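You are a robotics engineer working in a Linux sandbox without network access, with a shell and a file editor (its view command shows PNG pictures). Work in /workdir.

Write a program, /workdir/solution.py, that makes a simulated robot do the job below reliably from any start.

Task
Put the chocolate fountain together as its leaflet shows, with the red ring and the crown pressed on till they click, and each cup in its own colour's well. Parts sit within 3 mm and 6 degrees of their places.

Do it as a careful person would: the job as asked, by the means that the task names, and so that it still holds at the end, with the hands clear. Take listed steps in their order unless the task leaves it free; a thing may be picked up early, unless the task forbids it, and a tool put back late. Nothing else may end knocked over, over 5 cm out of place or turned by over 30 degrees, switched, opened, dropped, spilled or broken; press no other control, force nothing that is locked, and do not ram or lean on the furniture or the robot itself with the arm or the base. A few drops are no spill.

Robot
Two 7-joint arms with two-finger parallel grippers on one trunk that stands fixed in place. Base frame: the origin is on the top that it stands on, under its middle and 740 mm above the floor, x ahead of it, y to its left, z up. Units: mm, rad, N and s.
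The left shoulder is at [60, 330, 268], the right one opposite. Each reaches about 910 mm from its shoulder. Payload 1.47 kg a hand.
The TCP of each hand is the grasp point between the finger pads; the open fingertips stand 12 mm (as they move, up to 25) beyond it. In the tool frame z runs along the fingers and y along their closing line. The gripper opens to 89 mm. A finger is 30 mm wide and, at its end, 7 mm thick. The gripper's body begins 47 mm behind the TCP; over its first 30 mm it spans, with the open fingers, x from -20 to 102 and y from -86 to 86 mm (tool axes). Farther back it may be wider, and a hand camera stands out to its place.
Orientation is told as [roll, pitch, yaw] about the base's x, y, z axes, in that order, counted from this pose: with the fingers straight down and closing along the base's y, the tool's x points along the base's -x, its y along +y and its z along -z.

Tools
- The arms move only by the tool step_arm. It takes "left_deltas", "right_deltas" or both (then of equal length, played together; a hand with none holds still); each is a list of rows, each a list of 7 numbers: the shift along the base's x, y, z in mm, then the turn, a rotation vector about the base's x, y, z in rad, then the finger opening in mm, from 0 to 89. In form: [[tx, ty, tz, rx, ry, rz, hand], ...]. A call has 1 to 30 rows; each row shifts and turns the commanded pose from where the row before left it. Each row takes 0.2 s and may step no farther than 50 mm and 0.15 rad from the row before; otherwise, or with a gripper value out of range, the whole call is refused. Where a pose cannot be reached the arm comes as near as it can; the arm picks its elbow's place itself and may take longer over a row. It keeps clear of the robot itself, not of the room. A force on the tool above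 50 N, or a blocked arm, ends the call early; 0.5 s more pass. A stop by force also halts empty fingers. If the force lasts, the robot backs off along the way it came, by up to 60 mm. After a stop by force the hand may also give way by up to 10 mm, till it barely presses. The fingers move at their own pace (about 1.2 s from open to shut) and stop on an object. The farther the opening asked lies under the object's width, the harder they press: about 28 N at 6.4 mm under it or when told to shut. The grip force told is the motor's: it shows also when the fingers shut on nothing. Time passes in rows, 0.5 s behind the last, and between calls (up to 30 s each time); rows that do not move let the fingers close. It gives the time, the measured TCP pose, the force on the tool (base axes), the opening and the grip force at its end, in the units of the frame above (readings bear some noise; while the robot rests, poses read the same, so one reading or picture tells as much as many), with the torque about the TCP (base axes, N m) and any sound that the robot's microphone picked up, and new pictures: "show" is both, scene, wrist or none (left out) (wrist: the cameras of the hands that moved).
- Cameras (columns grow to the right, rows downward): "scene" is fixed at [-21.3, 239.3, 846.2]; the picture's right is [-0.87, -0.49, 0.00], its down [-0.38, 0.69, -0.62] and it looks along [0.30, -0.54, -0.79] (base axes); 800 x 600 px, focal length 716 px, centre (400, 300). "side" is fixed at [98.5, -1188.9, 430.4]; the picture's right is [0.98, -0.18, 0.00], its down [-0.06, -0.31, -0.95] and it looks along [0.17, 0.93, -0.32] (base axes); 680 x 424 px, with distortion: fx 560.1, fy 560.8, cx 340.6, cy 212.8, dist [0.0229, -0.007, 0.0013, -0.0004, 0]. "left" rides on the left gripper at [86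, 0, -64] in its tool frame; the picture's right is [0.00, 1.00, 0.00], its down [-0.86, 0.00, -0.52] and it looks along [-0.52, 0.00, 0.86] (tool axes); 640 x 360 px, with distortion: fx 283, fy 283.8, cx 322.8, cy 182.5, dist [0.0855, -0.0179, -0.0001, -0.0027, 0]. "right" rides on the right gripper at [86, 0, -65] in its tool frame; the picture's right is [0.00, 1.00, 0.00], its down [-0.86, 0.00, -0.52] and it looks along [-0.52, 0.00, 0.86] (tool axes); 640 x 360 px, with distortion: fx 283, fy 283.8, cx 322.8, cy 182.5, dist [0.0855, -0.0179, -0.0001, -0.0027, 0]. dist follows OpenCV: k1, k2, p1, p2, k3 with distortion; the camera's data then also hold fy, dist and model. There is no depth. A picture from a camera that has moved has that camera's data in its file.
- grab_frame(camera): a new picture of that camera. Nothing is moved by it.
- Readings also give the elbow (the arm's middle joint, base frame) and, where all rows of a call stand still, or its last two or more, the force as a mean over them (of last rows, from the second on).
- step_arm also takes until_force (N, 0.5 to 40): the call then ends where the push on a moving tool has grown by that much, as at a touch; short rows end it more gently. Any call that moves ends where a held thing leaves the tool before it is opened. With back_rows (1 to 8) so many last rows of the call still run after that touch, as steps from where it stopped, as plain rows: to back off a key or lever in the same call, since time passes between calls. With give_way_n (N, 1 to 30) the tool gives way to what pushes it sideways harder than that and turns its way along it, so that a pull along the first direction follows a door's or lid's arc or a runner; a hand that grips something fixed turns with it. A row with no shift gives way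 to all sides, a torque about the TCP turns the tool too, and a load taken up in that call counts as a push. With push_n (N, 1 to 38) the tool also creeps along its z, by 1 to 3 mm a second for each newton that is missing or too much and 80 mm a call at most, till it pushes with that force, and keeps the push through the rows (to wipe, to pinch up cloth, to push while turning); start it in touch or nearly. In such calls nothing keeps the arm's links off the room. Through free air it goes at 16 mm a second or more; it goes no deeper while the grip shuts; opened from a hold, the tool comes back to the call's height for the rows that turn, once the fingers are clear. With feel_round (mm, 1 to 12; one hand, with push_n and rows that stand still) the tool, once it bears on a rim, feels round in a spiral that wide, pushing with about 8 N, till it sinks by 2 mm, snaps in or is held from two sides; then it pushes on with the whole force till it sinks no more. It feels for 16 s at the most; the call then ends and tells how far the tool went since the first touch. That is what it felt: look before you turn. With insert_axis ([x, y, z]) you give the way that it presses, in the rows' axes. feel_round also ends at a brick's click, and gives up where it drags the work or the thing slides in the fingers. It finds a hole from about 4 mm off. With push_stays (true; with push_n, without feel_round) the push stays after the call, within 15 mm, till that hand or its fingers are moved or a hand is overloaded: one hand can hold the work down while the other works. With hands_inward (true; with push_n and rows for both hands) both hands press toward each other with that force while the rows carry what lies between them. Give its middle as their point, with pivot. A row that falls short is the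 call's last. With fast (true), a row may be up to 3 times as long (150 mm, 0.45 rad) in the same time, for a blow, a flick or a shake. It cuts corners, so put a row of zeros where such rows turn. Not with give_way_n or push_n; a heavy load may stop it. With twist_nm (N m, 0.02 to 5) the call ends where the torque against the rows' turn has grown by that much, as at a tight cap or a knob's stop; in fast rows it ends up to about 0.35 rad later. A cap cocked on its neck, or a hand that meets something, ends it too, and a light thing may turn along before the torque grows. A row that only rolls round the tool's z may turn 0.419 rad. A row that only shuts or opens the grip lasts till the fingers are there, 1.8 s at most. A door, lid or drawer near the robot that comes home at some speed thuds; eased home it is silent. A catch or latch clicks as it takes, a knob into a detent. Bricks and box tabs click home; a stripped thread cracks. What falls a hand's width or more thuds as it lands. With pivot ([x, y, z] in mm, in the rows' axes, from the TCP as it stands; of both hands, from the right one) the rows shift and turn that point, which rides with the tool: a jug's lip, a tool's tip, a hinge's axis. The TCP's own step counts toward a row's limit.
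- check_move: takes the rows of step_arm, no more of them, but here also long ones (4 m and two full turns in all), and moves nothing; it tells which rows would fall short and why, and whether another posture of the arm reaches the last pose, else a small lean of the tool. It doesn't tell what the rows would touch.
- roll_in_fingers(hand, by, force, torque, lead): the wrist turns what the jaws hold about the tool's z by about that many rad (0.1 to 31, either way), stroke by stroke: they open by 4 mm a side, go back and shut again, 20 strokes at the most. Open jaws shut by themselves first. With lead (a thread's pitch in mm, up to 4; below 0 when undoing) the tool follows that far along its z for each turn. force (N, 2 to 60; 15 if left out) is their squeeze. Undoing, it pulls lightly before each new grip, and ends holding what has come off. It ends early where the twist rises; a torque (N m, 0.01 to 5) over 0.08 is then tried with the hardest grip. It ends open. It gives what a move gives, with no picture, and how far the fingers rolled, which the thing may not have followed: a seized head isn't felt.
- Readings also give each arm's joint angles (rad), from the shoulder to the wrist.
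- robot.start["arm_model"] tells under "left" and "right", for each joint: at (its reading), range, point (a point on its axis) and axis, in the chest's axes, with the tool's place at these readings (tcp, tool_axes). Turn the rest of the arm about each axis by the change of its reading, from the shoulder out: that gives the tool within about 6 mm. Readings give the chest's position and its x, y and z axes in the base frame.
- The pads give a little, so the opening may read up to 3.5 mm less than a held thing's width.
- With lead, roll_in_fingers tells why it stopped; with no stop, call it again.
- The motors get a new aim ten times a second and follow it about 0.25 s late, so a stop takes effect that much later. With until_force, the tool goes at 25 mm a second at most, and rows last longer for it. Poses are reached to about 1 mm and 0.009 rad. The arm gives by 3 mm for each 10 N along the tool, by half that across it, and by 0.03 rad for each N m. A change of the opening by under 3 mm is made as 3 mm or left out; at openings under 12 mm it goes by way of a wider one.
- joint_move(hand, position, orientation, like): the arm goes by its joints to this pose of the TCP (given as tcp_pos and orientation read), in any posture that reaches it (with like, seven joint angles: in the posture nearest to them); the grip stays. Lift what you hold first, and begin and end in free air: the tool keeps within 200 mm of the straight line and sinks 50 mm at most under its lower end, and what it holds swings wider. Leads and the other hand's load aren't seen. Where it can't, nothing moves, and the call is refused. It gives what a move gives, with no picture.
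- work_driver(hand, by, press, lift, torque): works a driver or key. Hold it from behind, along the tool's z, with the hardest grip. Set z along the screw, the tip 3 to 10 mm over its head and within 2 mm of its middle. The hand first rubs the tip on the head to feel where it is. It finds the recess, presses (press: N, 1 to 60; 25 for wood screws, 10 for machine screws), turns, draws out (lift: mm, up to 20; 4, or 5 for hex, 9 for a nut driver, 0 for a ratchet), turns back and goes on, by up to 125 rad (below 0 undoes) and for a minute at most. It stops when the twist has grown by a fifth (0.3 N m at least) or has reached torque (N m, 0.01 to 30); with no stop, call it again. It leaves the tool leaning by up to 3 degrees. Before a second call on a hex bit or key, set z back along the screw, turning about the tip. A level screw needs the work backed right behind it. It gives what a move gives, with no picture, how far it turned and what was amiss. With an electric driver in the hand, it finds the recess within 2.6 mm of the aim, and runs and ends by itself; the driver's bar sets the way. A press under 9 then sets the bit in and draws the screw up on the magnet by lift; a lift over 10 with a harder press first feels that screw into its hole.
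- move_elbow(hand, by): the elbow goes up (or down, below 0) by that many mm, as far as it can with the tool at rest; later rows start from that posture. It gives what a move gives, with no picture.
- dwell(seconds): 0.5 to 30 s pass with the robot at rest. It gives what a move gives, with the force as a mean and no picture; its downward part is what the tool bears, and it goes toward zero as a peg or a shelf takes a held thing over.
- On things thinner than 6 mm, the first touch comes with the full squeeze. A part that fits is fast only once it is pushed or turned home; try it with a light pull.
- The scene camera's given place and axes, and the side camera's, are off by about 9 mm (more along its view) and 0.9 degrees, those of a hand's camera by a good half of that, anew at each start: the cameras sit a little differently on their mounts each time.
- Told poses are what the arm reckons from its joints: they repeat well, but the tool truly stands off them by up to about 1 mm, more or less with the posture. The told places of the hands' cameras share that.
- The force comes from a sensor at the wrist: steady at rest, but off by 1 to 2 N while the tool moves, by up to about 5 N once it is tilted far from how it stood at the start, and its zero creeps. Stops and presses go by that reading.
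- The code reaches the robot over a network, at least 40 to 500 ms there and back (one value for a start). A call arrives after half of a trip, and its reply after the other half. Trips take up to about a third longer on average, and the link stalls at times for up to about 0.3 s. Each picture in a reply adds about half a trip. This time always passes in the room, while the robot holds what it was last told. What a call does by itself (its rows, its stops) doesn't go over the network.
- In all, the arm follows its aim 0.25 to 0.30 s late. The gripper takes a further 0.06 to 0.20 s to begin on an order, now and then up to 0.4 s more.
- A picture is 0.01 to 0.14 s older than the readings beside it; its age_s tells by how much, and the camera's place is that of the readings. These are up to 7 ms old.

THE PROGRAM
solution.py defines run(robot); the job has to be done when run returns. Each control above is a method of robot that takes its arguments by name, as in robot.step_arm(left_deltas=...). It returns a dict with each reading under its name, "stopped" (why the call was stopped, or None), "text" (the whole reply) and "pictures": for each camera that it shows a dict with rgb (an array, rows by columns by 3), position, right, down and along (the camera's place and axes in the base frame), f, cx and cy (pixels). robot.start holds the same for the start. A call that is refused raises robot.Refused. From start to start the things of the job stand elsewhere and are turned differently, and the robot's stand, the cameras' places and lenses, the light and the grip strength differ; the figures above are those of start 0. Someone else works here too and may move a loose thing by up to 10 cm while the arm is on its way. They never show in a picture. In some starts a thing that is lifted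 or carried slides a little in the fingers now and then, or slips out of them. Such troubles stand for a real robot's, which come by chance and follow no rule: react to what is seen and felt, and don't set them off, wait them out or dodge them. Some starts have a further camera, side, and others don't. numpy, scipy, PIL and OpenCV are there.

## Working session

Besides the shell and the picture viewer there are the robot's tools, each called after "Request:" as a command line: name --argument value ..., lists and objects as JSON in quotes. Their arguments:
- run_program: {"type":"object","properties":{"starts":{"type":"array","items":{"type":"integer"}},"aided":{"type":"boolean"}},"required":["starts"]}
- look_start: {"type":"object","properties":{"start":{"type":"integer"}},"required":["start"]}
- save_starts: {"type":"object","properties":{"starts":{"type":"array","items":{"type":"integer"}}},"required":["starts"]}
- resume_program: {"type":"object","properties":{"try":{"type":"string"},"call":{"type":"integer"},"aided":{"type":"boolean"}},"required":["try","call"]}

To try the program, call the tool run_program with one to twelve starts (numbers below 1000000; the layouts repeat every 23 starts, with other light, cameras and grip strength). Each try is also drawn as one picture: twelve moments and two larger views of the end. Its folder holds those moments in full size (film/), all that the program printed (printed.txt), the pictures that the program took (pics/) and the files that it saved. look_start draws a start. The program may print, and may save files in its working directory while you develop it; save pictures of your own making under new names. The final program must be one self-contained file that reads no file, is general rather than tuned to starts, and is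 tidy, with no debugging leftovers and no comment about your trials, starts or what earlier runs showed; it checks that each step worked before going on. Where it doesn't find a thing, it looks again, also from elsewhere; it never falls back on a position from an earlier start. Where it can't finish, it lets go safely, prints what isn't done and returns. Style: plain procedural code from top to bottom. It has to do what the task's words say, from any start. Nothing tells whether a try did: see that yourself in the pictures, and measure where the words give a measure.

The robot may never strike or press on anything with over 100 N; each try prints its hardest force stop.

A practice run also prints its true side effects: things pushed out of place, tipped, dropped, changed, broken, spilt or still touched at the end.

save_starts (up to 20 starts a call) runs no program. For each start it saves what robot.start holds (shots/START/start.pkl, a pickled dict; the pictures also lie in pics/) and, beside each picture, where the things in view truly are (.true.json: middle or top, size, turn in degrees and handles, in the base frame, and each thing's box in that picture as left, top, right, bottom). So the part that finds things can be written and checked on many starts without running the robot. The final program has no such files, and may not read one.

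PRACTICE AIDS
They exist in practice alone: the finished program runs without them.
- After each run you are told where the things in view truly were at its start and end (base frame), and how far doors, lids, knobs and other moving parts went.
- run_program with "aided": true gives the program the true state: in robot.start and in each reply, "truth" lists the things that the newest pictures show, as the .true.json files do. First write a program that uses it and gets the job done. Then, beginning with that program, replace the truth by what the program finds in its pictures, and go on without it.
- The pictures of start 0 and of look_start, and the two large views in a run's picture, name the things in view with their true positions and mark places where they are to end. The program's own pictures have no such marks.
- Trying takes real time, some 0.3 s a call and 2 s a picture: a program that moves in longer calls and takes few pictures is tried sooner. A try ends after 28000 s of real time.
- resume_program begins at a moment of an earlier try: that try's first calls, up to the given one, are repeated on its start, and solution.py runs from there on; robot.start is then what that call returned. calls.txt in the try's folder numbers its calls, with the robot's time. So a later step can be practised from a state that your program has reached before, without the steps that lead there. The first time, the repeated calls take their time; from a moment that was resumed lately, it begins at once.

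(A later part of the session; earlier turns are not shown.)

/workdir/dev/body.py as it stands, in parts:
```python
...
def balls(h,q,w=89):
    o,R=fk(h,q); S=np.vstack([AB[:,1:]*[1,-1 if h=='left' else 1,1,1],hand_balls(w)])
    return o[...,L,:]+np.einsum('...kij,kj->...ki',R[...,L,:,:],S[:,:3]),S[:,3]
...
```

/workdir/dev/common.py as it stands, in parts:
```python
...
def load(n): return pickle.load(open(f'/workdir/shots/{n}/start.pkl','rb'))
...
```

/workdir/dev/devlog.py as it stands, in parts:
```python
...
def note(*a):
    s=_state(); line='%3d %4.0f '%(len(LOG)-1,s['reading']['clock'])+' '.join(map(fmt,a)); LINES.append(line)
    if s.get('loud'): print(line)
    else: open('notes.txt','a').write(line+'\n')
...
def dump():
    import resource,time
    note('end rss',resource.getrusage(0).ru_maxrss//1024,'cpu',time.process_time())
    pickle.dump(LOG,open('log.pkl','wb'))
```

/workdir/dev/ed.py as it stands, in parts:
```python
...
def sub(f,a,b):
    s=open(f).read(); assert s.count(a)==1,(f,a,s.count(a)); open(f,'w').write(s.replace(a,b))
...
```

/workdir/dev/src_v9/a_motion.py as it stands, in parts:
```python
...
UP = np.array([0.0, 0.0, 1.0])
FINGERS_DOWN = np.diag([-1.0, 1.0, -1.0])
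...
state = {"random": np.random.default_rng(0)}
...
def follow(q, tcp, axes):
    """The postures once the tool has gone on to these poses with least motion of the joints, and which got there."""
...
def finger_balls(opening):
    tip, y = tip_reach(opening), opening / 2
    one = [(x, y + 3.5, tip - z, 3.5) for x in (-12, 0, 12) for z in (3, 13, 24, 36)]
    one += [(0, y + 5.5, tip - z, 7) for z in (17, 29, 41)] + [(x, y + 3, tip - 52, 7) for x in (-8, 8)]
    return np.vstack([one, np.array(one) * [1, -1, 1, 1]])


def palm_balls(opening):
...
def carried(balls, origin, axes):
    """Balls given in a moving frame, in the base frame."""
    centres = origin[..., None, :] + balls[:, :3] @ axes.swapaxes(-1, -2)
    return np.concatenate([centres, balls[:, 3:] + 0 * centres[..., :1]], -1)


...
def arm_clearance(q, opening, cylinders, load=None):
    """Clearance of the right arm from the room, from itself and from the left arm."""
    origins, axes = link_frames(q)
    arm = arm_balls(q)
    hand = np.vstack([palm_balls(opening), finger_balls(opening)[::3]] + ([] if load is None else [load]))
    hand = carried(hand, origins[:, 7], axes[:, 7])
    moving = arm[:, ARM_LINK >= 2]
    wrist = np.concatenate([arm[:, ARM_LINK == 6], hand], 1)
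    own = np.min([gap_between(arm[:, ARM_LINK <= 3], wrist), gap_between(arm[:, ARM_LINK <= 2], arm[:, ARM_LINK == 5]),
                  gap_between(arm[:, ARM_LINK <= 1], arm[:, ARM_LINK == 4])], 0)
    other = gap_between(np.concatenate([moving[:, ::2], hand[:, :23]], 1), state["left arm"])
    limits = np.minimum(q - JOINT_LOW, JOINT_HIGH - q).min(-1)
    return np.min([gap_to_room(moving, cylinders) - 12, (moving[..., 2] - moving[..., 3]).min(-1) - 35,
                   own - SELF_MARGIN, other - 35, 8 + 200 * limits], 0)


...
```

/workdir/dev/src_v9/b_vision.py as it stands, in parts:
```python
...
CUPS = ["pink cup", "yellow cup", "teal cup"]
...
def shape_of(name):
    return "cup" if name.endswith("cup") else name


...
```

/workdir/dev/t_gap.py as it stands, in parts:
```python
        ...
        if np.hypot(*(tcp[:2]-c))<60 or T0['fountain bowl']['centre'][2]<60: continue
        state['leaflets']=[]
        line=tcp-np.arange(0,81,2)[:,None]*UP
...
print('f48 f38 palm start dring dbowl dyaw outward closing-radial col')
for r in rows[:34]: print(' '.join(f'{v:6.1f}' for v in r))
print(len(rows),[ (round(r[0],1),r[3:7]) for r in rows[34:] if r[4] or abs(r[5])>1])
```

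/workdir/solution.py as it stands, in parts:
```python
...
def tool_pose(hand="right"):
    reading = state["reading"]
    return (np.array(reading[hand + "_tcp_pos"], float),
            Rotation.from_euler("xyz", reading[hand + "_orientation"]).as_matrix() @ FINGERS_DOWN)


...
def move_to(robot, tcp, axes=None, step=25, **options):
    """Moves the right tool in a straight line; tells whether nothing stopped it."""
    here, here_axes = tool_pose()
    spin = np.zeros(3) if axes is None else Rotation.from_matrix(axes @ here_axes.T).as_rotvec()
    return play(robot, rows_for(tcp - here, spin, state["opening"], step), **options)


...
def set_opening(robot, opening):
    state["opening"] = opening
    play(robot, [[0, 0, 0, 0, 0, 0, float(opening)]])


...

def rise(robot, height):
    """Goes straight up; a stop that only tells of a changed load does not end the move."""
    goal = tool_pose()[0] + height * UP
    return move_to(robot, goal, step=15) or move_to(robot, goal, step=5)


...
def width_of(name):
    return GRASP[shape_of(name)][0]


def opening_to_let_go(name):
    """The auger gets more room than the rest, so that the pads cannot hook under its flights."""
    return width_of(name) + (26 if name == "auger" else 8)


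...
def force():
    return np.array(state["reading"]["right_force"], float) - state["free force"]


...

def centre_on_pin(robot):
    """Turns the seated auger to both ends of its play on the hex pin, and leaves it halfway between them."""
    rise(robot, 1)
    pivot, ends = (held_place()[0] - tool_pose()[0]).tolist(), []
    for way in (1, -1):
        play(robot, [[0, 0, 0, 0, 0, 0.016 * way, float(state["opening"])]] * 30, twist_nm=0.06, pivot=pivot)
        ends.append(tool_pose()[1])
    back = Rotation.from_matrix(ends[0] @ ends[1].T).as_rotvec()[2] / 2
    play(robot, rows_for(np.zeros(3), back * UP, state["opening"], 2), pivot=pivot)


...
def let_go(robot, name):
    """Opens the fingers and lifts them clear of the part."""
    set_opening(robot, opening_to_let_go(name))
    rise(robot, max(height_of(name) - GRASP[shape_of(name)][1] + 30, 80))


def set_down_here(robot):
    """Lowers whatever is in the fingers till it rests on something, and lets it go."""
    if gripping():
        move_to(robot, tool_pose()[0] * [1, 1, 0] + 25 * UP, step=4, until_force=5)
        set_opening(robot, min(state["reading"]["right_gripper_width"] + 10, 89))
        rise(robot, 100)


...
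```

```bash
cd /workdir/dev; cat > t_gap2.py <<'E'
from fin import *
import pickle
cases=[]
for d in sorted(glob.glob('/workdir/runs/02[1239]*')+glob.glob('/workdir/runs/033*')+glob.glob('/workdir/runs/025*')):
    st=int(d.split('start')[1])
    if st>=1000 or not os.path.exists(d+'/log.pkl'): continue
    L=pickle.load(open(d+'/log.pkl','rb'))
    if isinstance(L,dict): L=L.get('LOG') or list(L.values())[0]
    tr=lambda p:{t['name']:t for t in p.get('truth') or []}
    for i,p in enumerate(L):
        if p['tag']!='fit_part' or L[i-1]['tag']!='insert': continue
        T,T0=tr(p),tr(L[i-1])
        if not all(k in T and k in T0 for k in('fountain bowl','sealing ring','fountain base')): continue
        s=p['state']; tcp=np.array(s['right_tcp_pos']); A=Rotation.from_euler('xyz',s['right_orientation']).as_matrix()@FINGERS_DOWN
        c=np.array(T0['fountain bowl']['centre'][:2])
        if np.hypot(*(tcp[:2]-c))<60 or T0['fountain bowl']['centre'][2]<60: continue
        cases.append(dict(st=st,tcp=tcp-80*UP,A=A,c=c,q=np.array(s['right_joint angles']),yaw=T0['fountain base']['yaw'],bad=T['sealing ring']['centre'][2]-T0['sealing ring']['centre'][2],ql=s['left_joint angles']))
pickle.dump(cases,open('cupcases.pkl','wb'))
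E
python3 t_gap2.py; cat > t_gap3.py <<'E'
from fin import *
import pickle
cases=pickle.load(open('cupcases.pkl','rb'))
prof=np.array([(62.5,0),(58,50),(53,50),(63.5,61.5),(66,78),(63,78),(52,94),(48,103),(43,124),(35,152),(25,206)],float)
P=np.vstack([np.linspace(a,b,30) for a,b in zip(prof,prof[1:])])
def gap(balls,c):
    rho=np.hypot(balls[...,0]-c[0],balls[...,1]-c[1]); z=balls[...,2]
    d=np.hypot(rho[...,None]-P[:,0],z[...,None]-P[:,1]).min(-1)
    inside=rho<np.interp(z,[0,50,50.1,61.5,78,78.1,94,206],[62.5,58,53,63.5,66,52,52,25])
    return (np.where(inside,-d,d)-balls[...,3]).min()
state['leaflets']=[]; state['left arm']=np.array([[0,900,900,1.]])
def own(k,line,op):
    q=k['q'][None]; q,_=follow(q,k['tcp'][None],k['A'][None]); q,ok=follow(np.repeat(q,len(line),0),line,np.repeat(k['A'][None],len(line),0))
    return arm_clearance(q,op,[]).min()
rows=[]
for k in cases:
    t,A,c=k['tcp'],k['A'],k['c']; s=np.linspace(0,1,14)[:,None]
    hand=lambda line,op:(gap(carried(finger_balls(op),line,A),c),gap(carried(palm_balls(op),line,A),c))
    up=t+80*s*UP; back=-A[:,2]/-A[2,2]*27
    r=[k['st'],k['bad'],*hand(up,48),own(k,up,48),hand(up,38)[0]]
    r+=[*hand(t[None],44),hand(t+27*s*UP,44)[0]]
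    r+=[*hand(t+s*back,44),own(k,t+s*back,44),*hand(t+back+53*s*UP,14),own(k,t+back+53*s*UP,14)]
    rows.append(r)
rows.sort(key=lambda r:r[2])
print('    st   bad | up48 f, palm, own | up38 f | static44 f palm | up27 f | back f palm own | then f palm own')
for r in rows[:32]: print(' '.join(f'{v:6.1f}' for v in r))
print(np.min(rows[32:],0).round(1))
E
python3 t_gap3.py
```

```text
    st   bad | up48 f, palm, own | up38 f | static44 f palm | up27 f | back f palm own | then f palm own
 104.0    1.0   -5.0    4.8   11.6   -1.4    2.9    5.6   -2.6    2.9    5.6   12.5   18.6   36.8   24.3
  58.0    0.0   -4.8    3.4    8.7   -0.9    3.6    4.4   -2.4    3.6    4.4   10.4   18.5   36.2   23.7
 127.0    0.0   -3.9    4.3   12.7    0.9    5.3    5.4   -1.4    5.1    5.4   14.3   20.9   39.4   33.2
 111.0    1.0   -3.7    3.2   11.2    0.4    4.4    3.9   -2.1    3.8    3.9   12.9   21.5   41.2   42.8
  73.0    0.0   -3.6   15.6    2.6   -0.5    4.5   16.2   -1.5    4.5   16.2    4.4   22.5   46.8   31.3
  57.0    1.0   -3.2    9.8   -1.4    0.9    5.3   10.6   -1.1    5.3   10.6    0.1   21.1   42.3   17.7
  74.0    1.0   -2.9    3.7   11.9    1.0    5.4    4.1   -0.5    5.4    4.1   13.5   20.1   36.4   41.1
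  56.0    0.0   -2.7   23.5   -3.1    0.1    5.7   23.8   -1.1    5.7   23.8   -1.5   24.4   54.7   12.4
  59.0    0.0   -2.5    8.9    5.9    1.3    5.9    9.9   -0.2    5.9    9.9    7.4   22.0   41.3   21.5
  49.0    0.0   -2.5   16.9   -1.5    1.3    5.9   17.7   -0.4    5.9   17.7   -0.0   25.0   49.8   30.0
 134.0    0.0   -2.4    3.7    7.8    2.4    6.6    4.2    0.1    6.5    4.2    9.4   23.3   41.3   40.3
  77.0    0.0   -2.4    6.9   17.3    2.3    6.8    7.4    0.1    6.8    7.4   18.6   23.8   43.1   44.7
  68.0    0.0   -2.2    8.1    4.4    1.8    6.3    9.0    0.1    6.3    9.0    6.1   21.9   40.7   20.8
 126.0    1.0   -1.9   11.7   12.3    1.9    6.5   12.6    0.3    6.5   12.6   13.8   23.2   44.1   42.3
  69.0    1.0   -1.9   10.6    8.2    2.0    6.5   11.4    1.1    6.5   11.4    8.2   20.3   39.7   19.9
  63.0    0.0   -1.8    9.7    0.7    1.3    5.9   10.2    1.8    5.9   10.2    0.8   15.5   24.0    2.1
  72.0    0.0   -1.8   21.3    8.7    1.9    6.9   22.6    0.2    6.9   22.6   10.2   30.0   57.6   42.0
  72.0    0.0   -1.0   18.9    9.4    1.9    7.0   19.6    0.9    7.0   19.6    9.4   25.2   49.9   24.0
 161.0    0.0   -0.7   23.6    9.5    2.8    8.0   24.7    1.2    8.0   24.7   11.0   31.4   59.8   33.3
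  51.0    0.0   -0.7   15.6   -5.4    2.9    7.7   16.0    1.3    7.7   16.0   -3.6   20.8   41.0   17.5
  67.0    0.0   -0.5   21.8    9.2    3.2    8.3   23.0    1.5    8.3   23.0   10.8   31.1   58.2   42.8
  69.0    0.0   -0.2   23.5    8.3    3.4    8.7   24.6    1.7    8.7   24.6    9.9   31.8   59.9   32.1
  79.0    0.0   -0.2   18.8    7.0    2.9    7.9   19.4    1.8    7.9   19.4    8.6   25.8   49.8   36.7
 161.0    0.0   -0.1   13.9   15.5    3.7    8.5   14.6    2.9    8.5   14.6   16.5   22.3   42.8   24.2
  56.0    0.0   -0.0   26.0   -9.0    3.1    8.3   26.8    1.8    8.3   26.8   -7.4   30.5   59.7   12.6
  49.0    0.0    0.5   28.3   -3.5    3.2    8.9   28.6    2.1    8.9   28.6   -3.5   29.3   60.1   12.4
  79.0    0.0    1.1   31.4    7.0    3.7    9.5   32.2    2.6    9.5   32.2    8.7   34.5   66.9   27.1
  88.0    0.0    1.1    7.7    5.4    3.5    8.4    7.7    4.4    8.4    7.7    5.4   16.7   16.3    8.7
  67.0    0.0    2.3   34.1   10.5    4.7   10.6   34.8    3.8   10.6   34.8   10.8   35.8   69.2   28.4
  64.0    0.0    2.8   33.2    6.1    5.5   11.2   34.0    4.4   11.2   34.0    6.5   36.3   68.6   13.8
  73.0    0.0    2.9   32.9   13.8    5.6   11.3   33.8    4.5   11.3   33.8   15.4   36.3   68.4   34.3
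  77.0    0.0    3.0   37.0   16.5    5.0   11.1   37.7    4.3   11.1   37.7   18.1   37.1   72.1   22.0
[ 47.    0.    3.1   4.  -34.5   5.    5.5   4.    4.7   4.8   4.  -18.8
  10.6  10.7 -34.3]
```

```bash
cd /workdir/dev && cat > e4.py <<'E'
from ed import *
sub(J,'''def rise(robot, height):
    """Goes straight up; a stop that only tells of a changed load does not end the move."""
    goal = tool_pose()[0] + height * UP
    return move_to(robot, goal, step=15) or move_to(robot, goal, step=5)
''','''def withdraw_to(robot, goal, step=15):
    """Goes straight to a point; a stop that only tells of a changed load does not end the move."""
    return move_to(robot, goal, step=step) or move_to(robot, goal, step=5)


def rise(robot, height):
    return withdraw_to(robot, tool_pose()[0] + height * UP)
''')
sub(J,'''    """The auger gets more room than the rest, so that the pads cannot hook under its flights."""
    return width_of(name) + (26 if name == "auger" else 8)
''','''    """The auger gets more room, so that the pads cannot hook under its flights; a cup less, as the bowl is near."""
    return width_of(name) + {"auger": 26, "cup": 6}.get(shape_of(name), 8)
''')
sub(J,'''def set_down_here(robot):
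''','''def leave_well(robot, name):
    """Draws the fingers off a seated cup along their length and lifts them nearly shut.

    Lifted open, they could catch under the bowl's rim and prise the ring out of its click."""
    tcp, axes = tool_pose()
    set_opening(robot, opening_to_let_go(name))
    withdraw_to(robot, tcp + 30 * axes[:, 2] / axes[2, 2], step=5)
    note("   drawn", tool_pose()[0] - tcp - 30 * axes[:, 2] / axes[2, 2], force())  # DEV
    if tool_pose()[0][2] > tcp[2] + 25:
        set_opening(robot, 14)
    withdraw_to(robot, tcp + 80 * UP)
    set_opening(robot, opening_to_let_go(name))


def set_down_here(robot):
''')
sub(J,'''        centre_on_pin(robot)
    let_go(robot, name)
''','''        centre_on_pin(robot)
    if name in CUPS:
        leave_well(robot, name)
    else:
        let_go(robot, name)
''')
E
python3 e4.py && cd .. && sed -n 50,57p src/b_vision.py && python3 dev/build.py && python3 -c "import ast;ast.parse(open('solution.py').read())"
```

```text
def shape_of(name):
    return "cup" if name.endswith("cup") else name


def height_of(name):
    return max(z for _, z in SECTION[shape_of(name)])
1792 lines
```

Request:
run_program --starts '[173,169,104,111,74,126,69,57]' --aided true

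```text
start 173: the program ran to its end; ended at 917 s after 608 calls; force stops 0; side effects: none; picture: runs/035_start173/film.png
truly, at the start (base frame, mm): fountain base middle [240.0, -328.0, 44.0], turned -84.0 degrees; fountain bowl middle [174.0, -132.0, 14.0], turned 7.0 degrees; fountain auger middle [314.0, -622.0, 61.0], turned -76.0 degrees; fountain tower middle [411.0, -496.0, 68.0], turned 28.0 degrees; large fountain tier middle [164.0, -494.0, 14.0], turned -84.0 degrees; medium fountain tier middle [458.0, -125.0, 14.0], turned 161.0 degrees; small fountain tier middle [422.0, -264.0, 14.0], turned -79.0 degrees; topping cup middle [400.0, -580.0, 17.0], turned 92.0 degrees; topping cup middle [342.0, -179.0, 17.0], turned 131.0 degrees; topping cup middle [274.0, -486.0, 17.0], turned -133.0 degrees; sealing ring middle [326.0, -8.0, 5.0], turned -122.0 degrees; fountain crown middle [422.0, -407.0, 12.0], turned 169.0 degrees; salad oil bottle middle [720.0, -20.0, 259.0], turned 170.0 degrees; spinner crank middle [714.0, -200.0, 288.0], turned to 0.0 degrees (shut 0.0, open 360.0); fountain leaflet middle [584.0, -430.0, 133.0], turned -90.0 degrees; bee guard middle [412.0, 70.0, 7.0], turned -90.0 degrees
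truly, at the end (base frame, mm): fountain base middle [281.0, -340.0, 44.0], turned -82.0 degrees; fountain bowl middle [308.0, -337.0, 64.0], turned -42.0 degrees; fountain auger middle [308.0, -337.0, 137.0], turned -21.0 degrees; fountain tower middle [309.0, -337.0, 122.0], turned 38.0 degrees; large fountain tier middle [309.0, -337.0, 108.0], turned -46.0 degrees; medium fountain tier middle [309.0, -337.0, 138.0], turned 140.0 degrees; small fountain tier middle [309.0, -337.0, 166.0], turned -70.0 degrees; topping cup middle [229.0, -287.0, 27.0], turned 134.0 degrees; topping cup middle [215.0, -350.0, 27.0], turned 62.0 degrees; topping cup middle [245.0, -407.0, 27.0], turned -114.0 degrees; sealing ring middle [308.0, -337.0, 71.0], turned -146.0 degrees; fountain crown middle [309.0, -337.0, 194.0], turned -172.0 degrees; ant moat middle [350.0, 405.0, 11.0], turned -90.0 degrees; fountain leaflet middle [584.0, -430.0, 133.0], turned -90.0 degrees; feeder basin middle [245.0, 300.0, 12.0], turned -90.0 degrees; feeder leaflet middle [584.0, 410.0, 133.0], turned -90.0 degrees
truly, parts that move: spinner crank turns from 0 (shut) to 360 (open) degrees: 0 at the start, 0 to 0 on the way, 0 at the end
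All parts are seen in their places

start 169: the program ran to its end; ended at 1047 s after 707 calls; force stops 0; side effects: none; picture: runs/035_start169/film.png
truly, at the start (base frame, mm): fountain base middle [235.0, -316.0, 44.0], turned -92.0 degrees; fountain bowl middle [191.0, -45.0, 14.0], turned -177.0 degrees; fountain auger middle [395.0, -586.0, 61.0], turned -97.0 degrees; fountain tower middle [317.0, -531.0, 68.0], turned -5.0 degrees; large fountain tier middle [64.0, -532.0, 14.0], turned -169.0 degrees; medium fountain tier middle [366.0, -158.0, 14.0], turned -73.0 degrees; small fountain tier middle [416.0, -273.0, 14.0], turned -92.0 degrees; topping cup middle [201.0, -528.0, 17.0], turned -35.0 degrees; topping cup middle [420.0, -509.0, 17.0], turned 52.0 degrees; topping cup middle [318.0, -458.0, 17.0], turned -84.0 degrees; sealing ring middle [231.0, -170.0, 5.0], turned -175.0 degrees; fountain crown middle [373.0, -360.0, 12.0], turned -99.0 degrees; salad oil bottle middle [720.0, -20.0, 259.0], turned 170.0 degrees; bee guard middle [412.0, 70.0, 7.0], turned -90.0 degrees; lid middle [720.0, -20.0, 354.0], turned 170.0 degrees; feeder flower middle [356.0, 62.0, 5.0], turned -39.0 degrees
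truly, at the end (base frame, mm): fountain base middle [263.0, -294.0, 44.0], turned -70.0 degrees; fountain bowl middle [289.0, -285.0, 64.0], turned -171.0 degrees; fountain auger middle [289.0, -285.0, 137.0], turned -9.0 degrees; fountain tower middle [290.0, -285.0, 122.0], turned 79.0 degrees; large fountain tier middle [290.0, -284.0, 108.0], turned -83.0 degrees; medium fountain tier middle [289.0, -285.0, 138.0], turned -87.0 degrees; small fountain tier middle [290.0, -285.0, 166.0], turned -67.0 degrees; topping cup middle [201.0, -253.0, 27.0], turned 56.0 degrees; topping cup middle [201.0, -317.0, 27.0], turned 118.0 degrees; topping cup middle [242.0, -366.0, 27.0], turned -46.0 degrees; sealing ring middle [289.0, -285.0, 71.0], turned 141.0 degrees; fountain crown middle [290.0, -285.0, 194.0], turned -75.0 degrees; ant moat middle [350.0, 405.0, 11.0], turned -90.0 degrees; feeder basin middle [245.0, 300.0, 12.0], turned -90.0 degrees; feeder leaflet middle [584.0, 410.0, 133.0], turned -90.0 degrees; fountain leaflet middle [584.0, -430.0, 133.0], turned -90.0 degrees
truly, parts that move: spinner crank turns from 0 (shut) to 360 (open) degrees: 0 at the start, 0 to 0 on the way, 0 at the end
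The medium tier was not taken; trying again
All parts are seen in their places

start 104: the program ran to its end; ended at 934 s after 616 calls; force stops 0; side effects: none; picture: runs/035_start104/film.png
truly, at the start (base frame, mm): fountain base middle [240.0, -328.0, 44.0], turned -84.0 degrees; fountain bowl middle [174.0, -132.0, 14.0], turned 7.0 degrees; fountain auger middle [314.0, -622.0, 61.0], turned -76.0 degrees; fountain tower middle [411.0, -496.0, 68.0], turned 28.0 degrees; large fountain tier middle [164.0, -494.0, 14.0], turned -84.0 degrees; medium fountain tier middle [458.0, -125.0, 14.0], turned 161.0 degrees; small fountain tier middle [422.0, -264.0, 14.0], turned -79.0 degrees; topping cup middle [400.0, -580.0, 17.0], turned 92.0 degrees; topping cup middle [342.0, -179.0, 17.0], turned 131.0 degrees; topping cup middle [274.0, -486.0, 17.0], turned -133.0 degrees; sealing ring middle [326.0, -8.0, 5.0], turned -122.0 degrees; fountain crown middle [422.0, -407.0, 12.0], turned 169.0 degrees; lid middle [720.0, -20.0, 354.0], turned 170.0 degrees; salad oil bottle middle [720.0, -20.0, 259.0], turned 170.0 degrees; fountain leaflet middle [584.0, -430.0, 133.0], turned -90.0 degrees; spinner crank middle [714.0, -200.0, 288.0], turned to 0.0 degrees (shut 0.0, open 360.0)
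truly, at the end (base frame, mm): fountain base middle [281.0, -339.0, 44.0], turned -82.0 degrees; fountain bowl middle [308.0, -335.0, 64.0], turned -48.0 degrees; fountain auger middle [308.0, -335.0, 137.0], turned -21.0 degrees; fountain tower middle [308.0, -335.0, 122.0], turned 28.0 degrees; large fountain tier middle [308.0, -336.0, 108.0], turned -74.0 degrees; medium fountain tier middle [307.0, -335.0, 138.0], turned 132.0 degrees; small fountain tier middle [307.0, -335.0, 166.0], turned -87.0 degrees; topping cup middle [228.0, -284.0, 27.0], turned 134.0 degrees; topping cup middle [214.0, -348.0, 27.0], turned 51.0 degrees; topping cup middle [245.0, -405.0, 27.0], turned -98.0 degrees; sealing ring middle [308.0, -335.0, 71.0], turned -95.0 degrees; fountain crown middle [308.0, -335.0, 194.0], turned -170.0 degrees; ant moat middle [350.0, 405.0, 11.0], turned -90.0 degrees; fountain leaflet middle [584.0, -430.0, 133.0], turned -90.0 degrees; feeder basin middle [245.0, 300.0, 12.0], turned -90.0 degrees; feeder leaflet middle [584.0, 410.0, 133.0], turned -90.0 degrees
truly, parts that move: spinner crank turns from 0 (shut) to 360 (open) degrees: 0 at the start, 0 to 0 on the way, 0 at the end
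All parts are seen in their places

start 111: the program ran to its end; ended at 1158 s after 588 calls; force stops 0; side effects: none; picture: runs/035_start111/film.png
truly, at the start (base frame, mm): fountain base middle [248.0, -320.0, 44.0], turned -90.0 degrees; fountain bowl middle [47.0, -176.0, 14.0], turned 41.0 degrees; fountain auger middle [296.0, -534.0, 61.0], turned -106.0 degrees; fountain tower middle [399.0, -544.0, 68.0], turned 108.0 degrees; large fountain tier middle [142.0, -504.0, 14.0], turned 164.0 degrees; medium fountain tier middle [359.0, -167.0, 14.0], turned -1.0 degrees; small fountain tier middle [471.0, -129.0, 14.0], turned 116.0 degrees; topping cup middle [323.0, -611.0, 17.0], turned -163.0 degrees; topping cup middle [301.0, -466.0, 17.0], turned 141.0 degrees; topping cup middle [234.0, -608.0, 17.0], turned 167.0 degrees; sealing ring middle [249.0, -140.0, 5.0], turned 89.0 degrees; fountain crown middle [419.0, -409.0, 12.0], turned -120.0 degrees; lid middle [720.0, -20.0, 354.0], turned 170.0 degrees; salad oil bottle middle [720.0, -20.0, 259.0], turned 170.0 degrees; spinner crank middle [714.0, -200.0, 288.0], turned to 0.0 degrees (shut 0.0, open 360.0); bee guard middle [412.0, 70.0, 7.0], turned -90.0 degrees
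truly, at the end (base frame, mm): fountain base middle [279.0, -313.0, 44.0], turned -88.0 degrees; fountain bowl middle [306.0, -312.0, 64.0], turned -9.0 degrees; fountain auger middle [306.0, -312.0, 137.0], turned -28.0 degrees; fountain tower middle [306.0, -312.0, 122.0], turned 151.0 degrees; large fountain tier middle [306.0, -312.0, 108.0], turned -167.0 degrees; medium fountain tier middle [306.0, -312.0, 138.0], turned -46.0 degrees; small fountain tier middle [306.0, -312.0, 166.0], turned 106.0 degrees; topping cup middle [231.0, -254.0, 27.0], turned -124.0 degrees; topping cup middle [212.0, -316.0, 27.0], turned 171.0 degrees; topping cup middle [237.0, -375.0, 27.0], turned -153.0 degrees; sealing ring middle [306.0, -312.0, 71.0], turned 48.0 degrees; fountain crown middle [306.0, -312.0, 194.0], turned -70.0 degrees; fountain leaflet middle [584.0, -430.0, 133.0], turned -90.0 degrees; feeder basin middle [245.0, 300.0, 12.0], turned -90.0 degrees; feeder leaflet middle [584.0, 410.0, 133.0], turned -90.0 degrees; feeder flower middle [355.0, 244.0, 5.0], turned -90.0 degrees
truly, parts that move: spinner crank turns from 0 (shut) to 360 (open) degrees: 0 at the start, 0 to 0 on the way, 0 at the end
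All parts are seen in their places

start 74: the program ran to its end; ended at 945 s after 611 calls; force stops 0; side effects: none; picture: runs/035_start74/film.png
truly, at the start (base frame, mm): fountain base middle [270.0, -272.0, 44.0], turned -85.0 degrees; fountain bowl middle [243.0, -89.0, 14.0], turned -88.0 degrees; fountain auger middle [336.0, -558.0, 61.0], turned -70.0 degrees; fountain tower middle [350.0, -439.0, 68.0], turned -4.0 degrees; large fountain tier middle [221.0, -505.0, 14.0], turned -133.0 degrees; medium fountain tier middle [538.0, -54.0, 14.0], turned 110.0 degrees; small fountain tier middle [469.0, -181.0, 14.0], turned 158.0 degrees; topping cup middle [447.0, -553.0, 17.0], turned 16.0 degrees; topping cup middle [406.0, -368.0, 17.0], turned 176.0 degrees; topping cup middle [376.0, -105.0, 17.0], turned -6.0 degrees; sealing ring middle [404.0, 41.0, 5.0], turned 30.0 degrees; fountain crown middle [446.0, -304.0, 12.0], turned 0.0 degrees; fountain leaflet middle [634.0, -380.0, 133.0], turned -90.0 degrees; lid middle [770.0, 30.0, 354.0], turned 170.0 degrees; salad oil bottle middle [770.0, 30.0, 259.0], turned 170.0 degrees; spinner crank middle [764.0, -150.0, 288.0], turned to 0.0 degrees (shut 0.0, open 360.0)
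truly, at the end (base frame, mm): fountain base middle [270.0, -272.0, 44.0], turned -85.0 degrees; fountain bowl middle [298.0, -269.0, 64.0], turned -69.0 degrees; fountain auger middle [297.0, -269.0, 137.0], turned -25.0 degrees; fountain tower middle [297.0, -269.0, 122.0], turned 6.0 degrees; large fountain tier middle [298.0, -268.0, 108.0], turned -90.0 degrees; medium fountain tier middle [298.0, -268.0, 138.0], turned 85.0 degrees; small fountain tier middle [297.0, -268.0, 166.0], turned 98.0 degrees; topping cup middle [221.0, -216.0, 27.0], turned 67.0 degrees; topping cup middle [204.0, -277.0, 27.0], turned -63.0 degrees; topping cup middle [231.0, -335.0, 27.0], turned -66.0 degrees; sealing ring middle [297.0, -269.0, 71.0], turned -2.0 degrees; fountain crown middle [297.0, -269.0, 194.0], turned -17.0 degrees; feeder basin middle [295.0, 350.0, 12.0], turned -90.0 degrees; ant moat middle [400.0, 455.0, 11.0], turned -90.0 degrees; feeder flower middle [405.0, 294.0, 5.0], turned -90.0 degrees; bee guard middle [462.0, 285.0, 7.0], turned -90.0 degrees
truly, parts that move: spinner crank turns from 0 (shut) to 360 (open) degrees: 0 at the start, 0 to 0 on the way, 0 at the end
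All parts are seen in their places

start 126: the program ran to its end; ended at 1147 s after 636 calls; force stops 0; side effects: none; picture: runs/035_start126/film.png
truly, at the start (base frame, mm): fountain base middle [245.0, -400.0, 44.0], turned -85.0 degrees; fountain bowl middle [98.0, -183.0, 14.0], turned 75.0 degrees; fountain auger middle [339.0, -669.0, 61.0], turned -67.0 degrees; fountain tower middle [114.0, -641.0, 68.0], turned -180.0 degrees; large fountain tier middle [7.0, -520.0, 14.0], turned -89.0 degrees; medium fountain tier middle [266.0, -223.0, 14.0], turned -99.0 degrees; small fountain tier middle [452.0, -161.0, 14.0], turned 62.0 degrees; topping cup middle [387.0, -411.0, 17.0], turned 66.0 degrees; topping cup middle [364.0, -597.0, 17.0], turned -10.0 degrees; topping cup middle [387.0, -506.0, 17.0], turned 91.0 degrees; sealing ring middle [276.0, -98.0, 5.0], turned 135.0 degrees; fountain crown middle [257.0, -575.0, 12.0], turned -28.0 degrees; salad oil bottle middle [670.0, -70.0, 259.0], turned 170.0 degrees; lid middle [670.0, -70.0, 354.0], turned 170.0 degrees; bee guard middle [362.0, 20.0, 7.0], turned -90.0 degrees; feeder flower middle [306.0, 12.0, 5.0], turned -39.0 degrees
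truly, at the end (base frame, mm): fountain base middle [246.0, -438.0, 44.0], turned -94.0 degrees; fountain bowl middle [273.0, -440.0, 64.0], turned -25.0 degrees; fountain auger middle [273.0, -440.0, 137.0], turned -31.0 degrees; fountain tower middle [273.0, -440.0, 122.0], turned -129.0 degrees; large fountain tier middle [273.0, -440.0, 108.0], turned -39.0 degrees; medium fountain tier middle [272.0, -441.0, 138.0], turned -148.0 degrees; small fountain tier middle [272.0, -441.0, 166.0], turned -9.0 degrees; topping cup middle [205.0, -375.0, 27.0], turned 47.0 degrees; topping cup middle [179.0, -434.0, 27.0], turned 29.0 degrees; topping cup middle [197.0, -495.0, 27.0], turned 80.0 degrees; sealing ring middle [272.0, -440.0, 71.0], turned 93.0 degrees; fountain crown middle [273.0, -440.0, 194.0], turned -18.0 degrees; fountain leaflet middle [534.0, -480.0, 133.0], turned -90.0 degrees; feeder leaflet middle [534.0, 360.0, 133.0], turned -90.0 degrees; feeder basin middle [195.0, 250.0, 12.0], turned -90.0 degrees; spinner crank middle [664.0, -250.0, 288.0], turned to 0.0 degrees (shut 0.0, open 360.0)
truly, parts that move: spinner crank turns from 0 (shut) to 360 (open) degrees: 0 at the start, 0 to 0 on the way, 0 at the end
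All parts are seen in their places

start 69: the program ran to its end; ended at 924 s after 606 calls; force stops 0; side effects: none; picture: runs/035_start69/film.png
truly, at the start (base frame, mm): fountain base middle [211.0, -206.0, 44.0], turned -90.0 degrees; fountain bowl middle [190.0, -21.0, 14.0], turned 172.0 degrees; fountain auger middle [283.0, -482.0, 61.0], turned -94.0 degrees; fountain tower middle [410.0, -407.0, 68.0], turned -138.0 degrees; large fountain tier middle [181.0, -434.0, 14.0], turned 150.0 degrees; medium fountain tier middle [360.0, -70.0, 14.0], turned -90.0 degrees; small fountain tier middle [354.0, -169.0, 14.0], turned -92.0 degrees; topping cup middle [300.0, -407.0, 17.0], turned -74.0 degrees; topping cup middle [393.0, -521.0, 17.0], turned 121.0 degrees; topping cup middle [311.0, -346.0, 17.0], turned -93.0 degrees; sealing ring middle [410.0, 27.0, 5.0], turned 5.0 degrees; fountain crown middle [364.0, -271.0, 12.0], turned -80.0 degrees; spinner crank middle [714.0, -100.0, 288.0], turned to 0.0 degrees (shut 0.0, open 360.0); lid middle [720.0, 80.0, 354.0], turned 170.0 degrees; salad oil bottle middle [720.0, 80.0, 259.0], turned 170.0 degrees; bee guard middle [412.0, 170.0, 7.0], turned -90.0 degrees
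truly, at the end (base frame, mm): fountain base middle [208.0, -179.0, 44.0], turned -70.0 degrees; fountain bowl middle [234.0, -169.0, 64.0], turned -177.0 degrees; fountain auger middle [234.0, -170.0, 137.0], turned -70.0 degrees; fountain tower middle [233.0, -170.0, 122.0], turned -88.0 degrees; large fountain tier middle [233.0, -170.0, 108.0], turned -149.0 degrees; medium fountain tier middle [233.0, -170.0, 138.0], turned -89.0 degrees; small fountain tier middle [233.0, -169.0, 166.0], turned -73.0 degrees; topping cup middle [145.0, -137.0, 27.0], turned 58.0 degrees; topping cup middle [144.0, -202.0, 27.0], turned -39.0 degrees; topping cup middle [186.0, -251.0, 27.0], turned -53.0 degrees; sealing ring middle [233.0, -170.0, 71.0], turned 74.0 degrees; fountain crown middle [233.0, -170.0, 194.0], turned -69.0 degrees; feeder basin middle [245.0, 400.0, 12.0], turned -90.0 degrees; ant moat middle [350.0, 505.0, 11.0], turned -90.0 degrees; feeder flower middle [355.0, 344.0, 5.0], turned -90.0 degrees; bee guard middle [412.0, 335.0, 7.0], turned -90.0 degrees
truly, parts that move: spinner crank turns from 0 (shut) to 360 (open) degrees: 0 at the start, 0 to 0 on the way, 0 at the end
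All parts are seen in their places

start 57: the program ran to its end; ended at 935 s after 630 calls; force stops 0; side effects: none; picture: runs/035_start57/film.png
truly, at the start (base frame, mm): fountain base middle [245.0, -400.0, 44.0], turned -85.0 degrees; fountain bowl middle [98.0, -183.0, 14.0], turned 75.0 degrees; fountain auger middle [339.0, -669.0, 61.0], turned -67.0 degrees; fountain tower middle [114.0, -641.0, 68.0], turned -180.0 degrees; large fountain tier middle [7.0, -520.0, 14.0], turned -89.0 degrees; medium fountain tier middle [266.0, -223.0, 14.0], turned -99.0 degrees; small fountain tier middle [452.0, -161.0, 14.0], turned 62.0 degrees; topping cup middle [387.0, -411.0, 17.0], turned 66.0 degrees; topping cup middle [364.0, -597.0, 17.0], turned -10.0 degrees; topping cup middle [387.0, -506.0, 17.0], turned 91.0 degrees; sealing ring middle [276.0, -98.0, 5.0], turned 135.0 degrees; fountain crown middle [257.0, -575.0, 12.0], turned -28.0 degrees; salad oil bottle middle [670.0, -70.0, 259.0], turned 170.0 degrees; lid middle [670.0, -70.0, 354.0], turned 170.0 degrees; spinner crank middle [664.0, -250.0, 288.0], turned to 0.0 degrees (shut 0.0, open 360.0); bee guard middle [362.0, 20.0, 7.0], turned -90.0 degrees
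truly, at the end (base frame, mm): fountain base middle [245.0, -437.0, 44.0], turned -96.0 degrees; fountain bowl middle [272.0, -440.0, 64.0], turned -54.0 degrees; fountain auger middle [272.0, -440.0, 137.0], turned -35.0 degrees; fountain tower middle [272.0, -440.0, 122.0], turned -160.0 degrees; large fountain tier middle [273.0, -441.0, 108.0], turned -18.0 degrees; medium fountain tier middle [273.0, -441.0, 138.0], turned -119.0 degrees; small fountain tier middle [272.0, -441.0, 166.0], turned 28.0 degrees; topping cup middle [207.0, -372.0, 27.0], turned 62.0 degrees; topping cup middle [179.0, -430.0, 27.0], turned 32.0 degrees; topping cup middle [194.0, -493.0, 27.0], turned 80.0 degrees; sealing ring middle [272.0, -440.0, 71.0], turned 73.0 degrees; fountain crown middle [272.0, -440.0, 194.0], turned 0.0 degrees; fountain leaflet middle [534.0, -480.0, 133.0], turned -90.0 degrees; feeder leaflet middle [534.0, 360.0, 133.0], turned -90.0 degrees; ant moat middle [300.0, 355.0, 11.0], turned -90.0 degrees; feeder basin middle [195.0, 250.0, 12.0], turned -90.0 degrees
truly, parts that move: spinner crank turns from 0 (shut) to 360 (open) degrees: 0 at the start, 0 to 0 on the way, 0 at the end
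All parts are seen in their places
```

```bash
cd /workdir; python3 - <<'E'
import pickle,glob,os
for d in sorted(glob.glob('runs/035*')):
    L=pickle.load(open(d+'/log.pkl','rb'))
    if isinstance(L,dict): L=L.get('LOG') or list(L.values())[0]
    tr=lambda p:{t['name']:t for t in p.get('truth') or []}
    N=[l for l in open(d+'/notes.txt') if l.split() and l.split()[0].isdigit()]
    print('==',d[5:])
    for j,l in enumerate(N):
        if 'drawn' not in l: continue
        i=int(l.split()[0])+1; T,T0=tr(L[i]),tr(L[i-1])
        dy=lambda n:(T[n]['yaw']-T0[n]['yaw']) if n in T and n in T0 else None
        lean=[x for x in N[:j] if ' lean ' in x][-1].split()
        low=sum('lowered' in x and int(x.split()[0])==i-1 for x in N)
        print('  ',lean[2],lean[-2],lean[-1],'low',low,' '.join(l.split()[2:]),'|',' '.join(N[j+1].split()[2:]),'| bowl',dy('fountain bowl'),'ring',dy('sealing ring'),'base',dy('fountain base'))
E
python3 dev/n.py 035 500 | grep -v "^$" | cut -c1-420; python3 dev/ends.py 035
```

```text
== 035_start104
   yellow 0.70 3.19 low 1 drawn [0.1 0.4 0.5] [0.3 -0.2 -0.3] | seated 0.99 [-0.5 0.3 -0.0] | bowl 0.0 ring 0.0 base 0.0
   pink 0.70 10.00 low 1 drawn [-0.3 -0.4 -0.6] [-0.1 0.2 0.5] | seated 0.99 [-0.7 0.8 -0.8] | bowl 0.0 ring 0.0 base 0.0
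   teal 0.70 10.00 low 1 drawn [0.7 0.1 -0.1] [0.1 0.2 0.5] | seated 0.99 [0.0 -0.1 0.5] | bowl 0.0 ring 0.0 base 0.0
== 035_start111
   yellow 0 -0.79 low 1 drawn [0.2 -0.3 0.2] [0.2 -0.1 -0.1] | seated 0.96 [-0.6 0.2 -0.8] | bowl 0.0 ring 0.0 base 0.0
   teal 0.70 10.00 low 1 drawn [0.4 -0.1 0.0] [0.1 0.0 0.3] | seated 0.99 [0.3 0.5 -0.3] | bowl 0.0 ring 0.0 base 0.0
   pink 0.70 10.00 low 1 drawn [0.3 0.4 -0.2] [0.2 -0.3 -0.3] | seated 0.99 [-0.8 0.3 -1.3] | bowl 0.0 ring 0.0 base 0.0
== 035_start126
   yellow 0.85 6.96 low 1 drawn [-0.1 -0.2 0.0] [0.1 0.3 -0.4] | seated 1.00 [0.1 0.3 -0.1] | bowl 0.0 ring 0.0 base 0.0
   pink 0.85 5.23 low 1 drawn [0.4 -0.3 0.7] [0.2 0.5 0.2] | seated 0.99 [-0.4 0.0 -0.8] | bowl 0.0 ring 0.0 base 0.0
   teal 0.70 10.00 low 1 drawn [-0.5 0.1 0.6] [-0.2 0.0 0.0] | seated 0.99 [-0.8 0.5 0.4] | bowl 0.0 ring 0.0 base 0.0
== 035_start169
   yellow 0.85 1.34 low 4 drawn [2.7 2.3 -0.8] [15.2 6.5 -9.2] | seated 0.99 [0.5 -0.0 0.4] | bowl 4.0 ring 0.0 base 0.0
   pink 0.50 7.78 low 1 drawn [0.1 0.4 0.2] [-0.3 0.2 0.2] | seated 0.98 [0.1 -0.1 -1.1] | bowl 0.0 ring 0.0 base 0.0
   teal 0.70 10.00 low 1 drawn [-0.3 -0.1 0.8] [-0.1 0.2 0.1] | seated 0.98 [-0.9 0.5 -0.6] | bowl 0.0 ring 0.0 base 0.0
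== 035_start173
   yellow 0.70 3.21 low 1 drawn [-0.3 0.5 0.9] [2.1 1.7 0.5] | seated 1.00 [0.4 -0.4 0.2] | bowl 0.0 ring 0.0 base 0.0
   pink 0.70 10.00 low 1 drawn [-0.5 -0.2 0.6] [0.0 -0.1 0.0] | seated 0.99 [0.1 0.1 -0.1] | bowl 0.0 ring 0.0 base 0.0
   teal 0.70 10.00 low 1 drawn [-0.4 -0.5 0.4] [-0.1 0.1 -0.1] | seated 0.98 [0.2 -0.2 -1.4] | bowl 0.0 ring 0.0 base 0.0
== 035_start57
   yellow 0.85 5.41 low 1 drawn [-0.5 0.8 0.2] [0.0 0.2 0.2] | seated 0.99 [0.4 0.0 -0.4] | bowl 0.0 ring 0.0 base 0.0
   pink 0.85 6.25 low 1 drawn [0.1 -0.2 0.4] [-0.1 -0.1 0.0] | seated 0.98 [-0.4 0.9 -0.4] | bowl 0.0 ring 0.0 base 0.0
   teal 0.70 10.00 low 1 drawn [-0.4 0.1 0.0] [0.1 -0.1 -0.1] | seated 0.98 [0.1 -0.6 -0.8] | bowl 0.0 ring 0.0 base 0.0
== 035_start69
   yellow -0.50 1.84 low 1 drawn [0.3 -0.5 0.6] [0.5 0.1 0.0] | seated 0.83 [-0.6 -0.4 -0.4] | bowl 0.0 ring 0.0 base 0.0
   teal 0.85 4.70 low 1 drawn [-1.4 -0.9 0.1] [-0.4 -0.4 0.4] | seated 0.99 [-0.2 -0.0 -0.7] | bowl 0.0 ring 0.0 base 0.0
   pink 0.70 3.76 low 1 drawn [-0.2 -0.3 -0.2] [0.1 -0.4 -0.1] | seated 0.98 [-0.4 -0.0 -1.0] | bowl 0.0 ring 0.0 base 0.0
== 035_start74
   yellow 0.70 3.15 low 2 drawn [0.2 -0.5 -0.6] [2.7 -0.1 1.7] | seated 0.99 [0.5 0.4 -0.3] | bowl -1.0 ring 0.0 base 0.0
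   teal 0.70 10.00 low 1 drawn [0.3 0.4 -0.2] [0.0 -0.1 -0.2] | seated 0.98 [0.1 0.0 -1.3] | bowl 0.0 ring 0.0 base 0.0
   pink 0.70 10.00 low 1 drawn [-0.5 0.3 0.4] [0.2 0.0 0.2] | seated 0.98 [0.4 -0.8 -0.5] | bowl 0.0 ring 0.0 base 0.0
035_start104 snaps 2 11: ri 325,-7 0.98 ye 341,-178 0.98 pi 399,-579 0.97 te 273,-486 0.97 me 457,-124 0.96 sm 421, | 75:yel drawn 0.1 0.4 0.5 0.3 -0.2 -0.3 | 81:pin drawn -0.3 -0.4 -0.6 -0.1 0.2 0.5 | 87:tea drawn 0.7 0.1 -0.1 0.1 0.2 0.5 | 91:tea end 929s
035_start111 snaps 2 11: ye 301,-467 0.98 ri 249,-141 0.98 te 235,-608 0.96 pi 323,-611 0.96 sm 471,-130 0.95 me 35 | 20:bow landed off 229 | 20:bow landed off 125 | 20:bow landed off 95  | 20:bow landed off 90  | 36:aug held 0.59 0.6 -0.9 -7.3 0.00 25.10 | 
  69 yellow cup lean 0 -0.79 | 74:yel drawn 0.2 -0.3 0.2 0.2 -0.1 -0.1 | 80:tea drawn 0.4 -0.1 0.0 0.1 0.0 0.3 | 86:pin drawn 0.3 0.4 -0.2 0.2 -0.3 -0.3 | 90:pin end 1153s
035_start126 snaps 2 11: ye 364,-596 0.99 ri 277,-98 0.98 pi 388,-410 0.97 sm 453,-160 0.96 te 387,-505 0.96 la 7,- | 31:rin lowered True -0.1 0.6 2.9 | 74:yel drawn -0.1 -0.2 0.0 0.1 0.3 -0.4 | 80:pin drawn 0.4 -0.3 0.7 0.2 0.5 0.2 | 86:tea drawn -0.5 0.1 0.6 -0.2 0.0 0.0 | 90:tea end 1142s
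035_start169 snaps 2 11: ri 233,-170 0.97 ye 422,-509 0.97 te 320,-457 0.96 pi 203,-527 0.95 la 65,-531 0.92 sm 418 | 52:med seen -0.02 0.9 -0.1 0.0 | survey12 | 64:med ye 422,-509 0.97 pi 203,-527 0.95 te 320,-458 0.94 me 411,-71 0.93 sm 418,-273 0.92 cr 376 | 
  67 medium tier lean 0 10.00 | 
  86 yellow cup lean 0.85 1.34 | 91:yel lowered True 1.5 0.2 6.7 | 91:yel felt 202.3 -316.6 8.2 | 91:yel lowered True -0.1 0.5 -2.4 | 91:yel drawn 2.7 2.3 -0.8 15.2 6.5 -9.2 | 97:pin drawn 0.1 0.4 0.2 -0.3 0.2 0.2 | 103:tea d
035_start173 snaps 2 11: ri 328,-9 0.98 ye 343,-180 0.97 pi 401,-580 0.96 te 275,-487 0.95 me 460,-126 0.94 cr 423, | 75:yel drawn -0.3 0.5 0.9 2.1 1.7 0.5 | 81:pin drawn -0.5 -0.2 0.6 0.0 -0.1 0.0 | 87:tea drawn -0.4 -0.5 0.4 -0.1 0.1 -0.1 | 91:tea end 912s
035_start57 snaps 2 11: ye 363,-598 0.99 ri 275,-100 0.98 te 386,-507 0.95 sm 452,-162 0.95 pi 386,-412 0.95 la 7, | 75:yel drawn -0.5 0.8 0.2 0.0 0.2 0.2 | 76:pin landed off 176 | 81:pin drawn 0.1 -0.2 0.4 -0.1 -0.1 0.0 | 87:tea drawn -0.4 0.1 0.0 0.1 -0.1 -0.1 | 91:tea end 931s
035_start69 snaps 2 11: ye 393,-519 0.97 ri 409,27 0.97 te 311,-346 0.95 pi 301,-406 0.93 cr 364,-270 0.91 sm 354, | 73:yel fountain 0.83 0.6 -2.3 0.0 0.00 | 74:yel drawn 0.3 -0.5 0.6 0.5 0.1 0.0 | 80:tea drawn -1.4 -0.9 0.1 -0.4 -0.4 0.4 | 84:pin refused 1.1 -0 | 84:pin refused 1.1 -0 | 84:pin refused 1.1 -0 | 84:pin refused 1.3 -1 | 84:pin refused 1.3 -1 | 84:pin refused 1.3 -1 | 84:pin carried True False 12.16 Non
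035_start74 snaps 2 11: ri 403,40 0.96 ye 407,-369 0.94 me 538,-54 0.94 te 376,-106 0.92 sm 470,-181 0.92 pi 448,- | 31:aug held 0.47 0.3 -0.5 0.0 -0.00 24.80 | 69:yel drawn 0.2 -0.5 -0.6 2.7 -0.1 1.7 | 75:tea drawn 0.3 0.4 -0.2 0.0 -0.1 -0.2 | 81:pin drawn -0.5 0.3 0.4 0.2 0.0 0.2 | 85:pin end 940s
```

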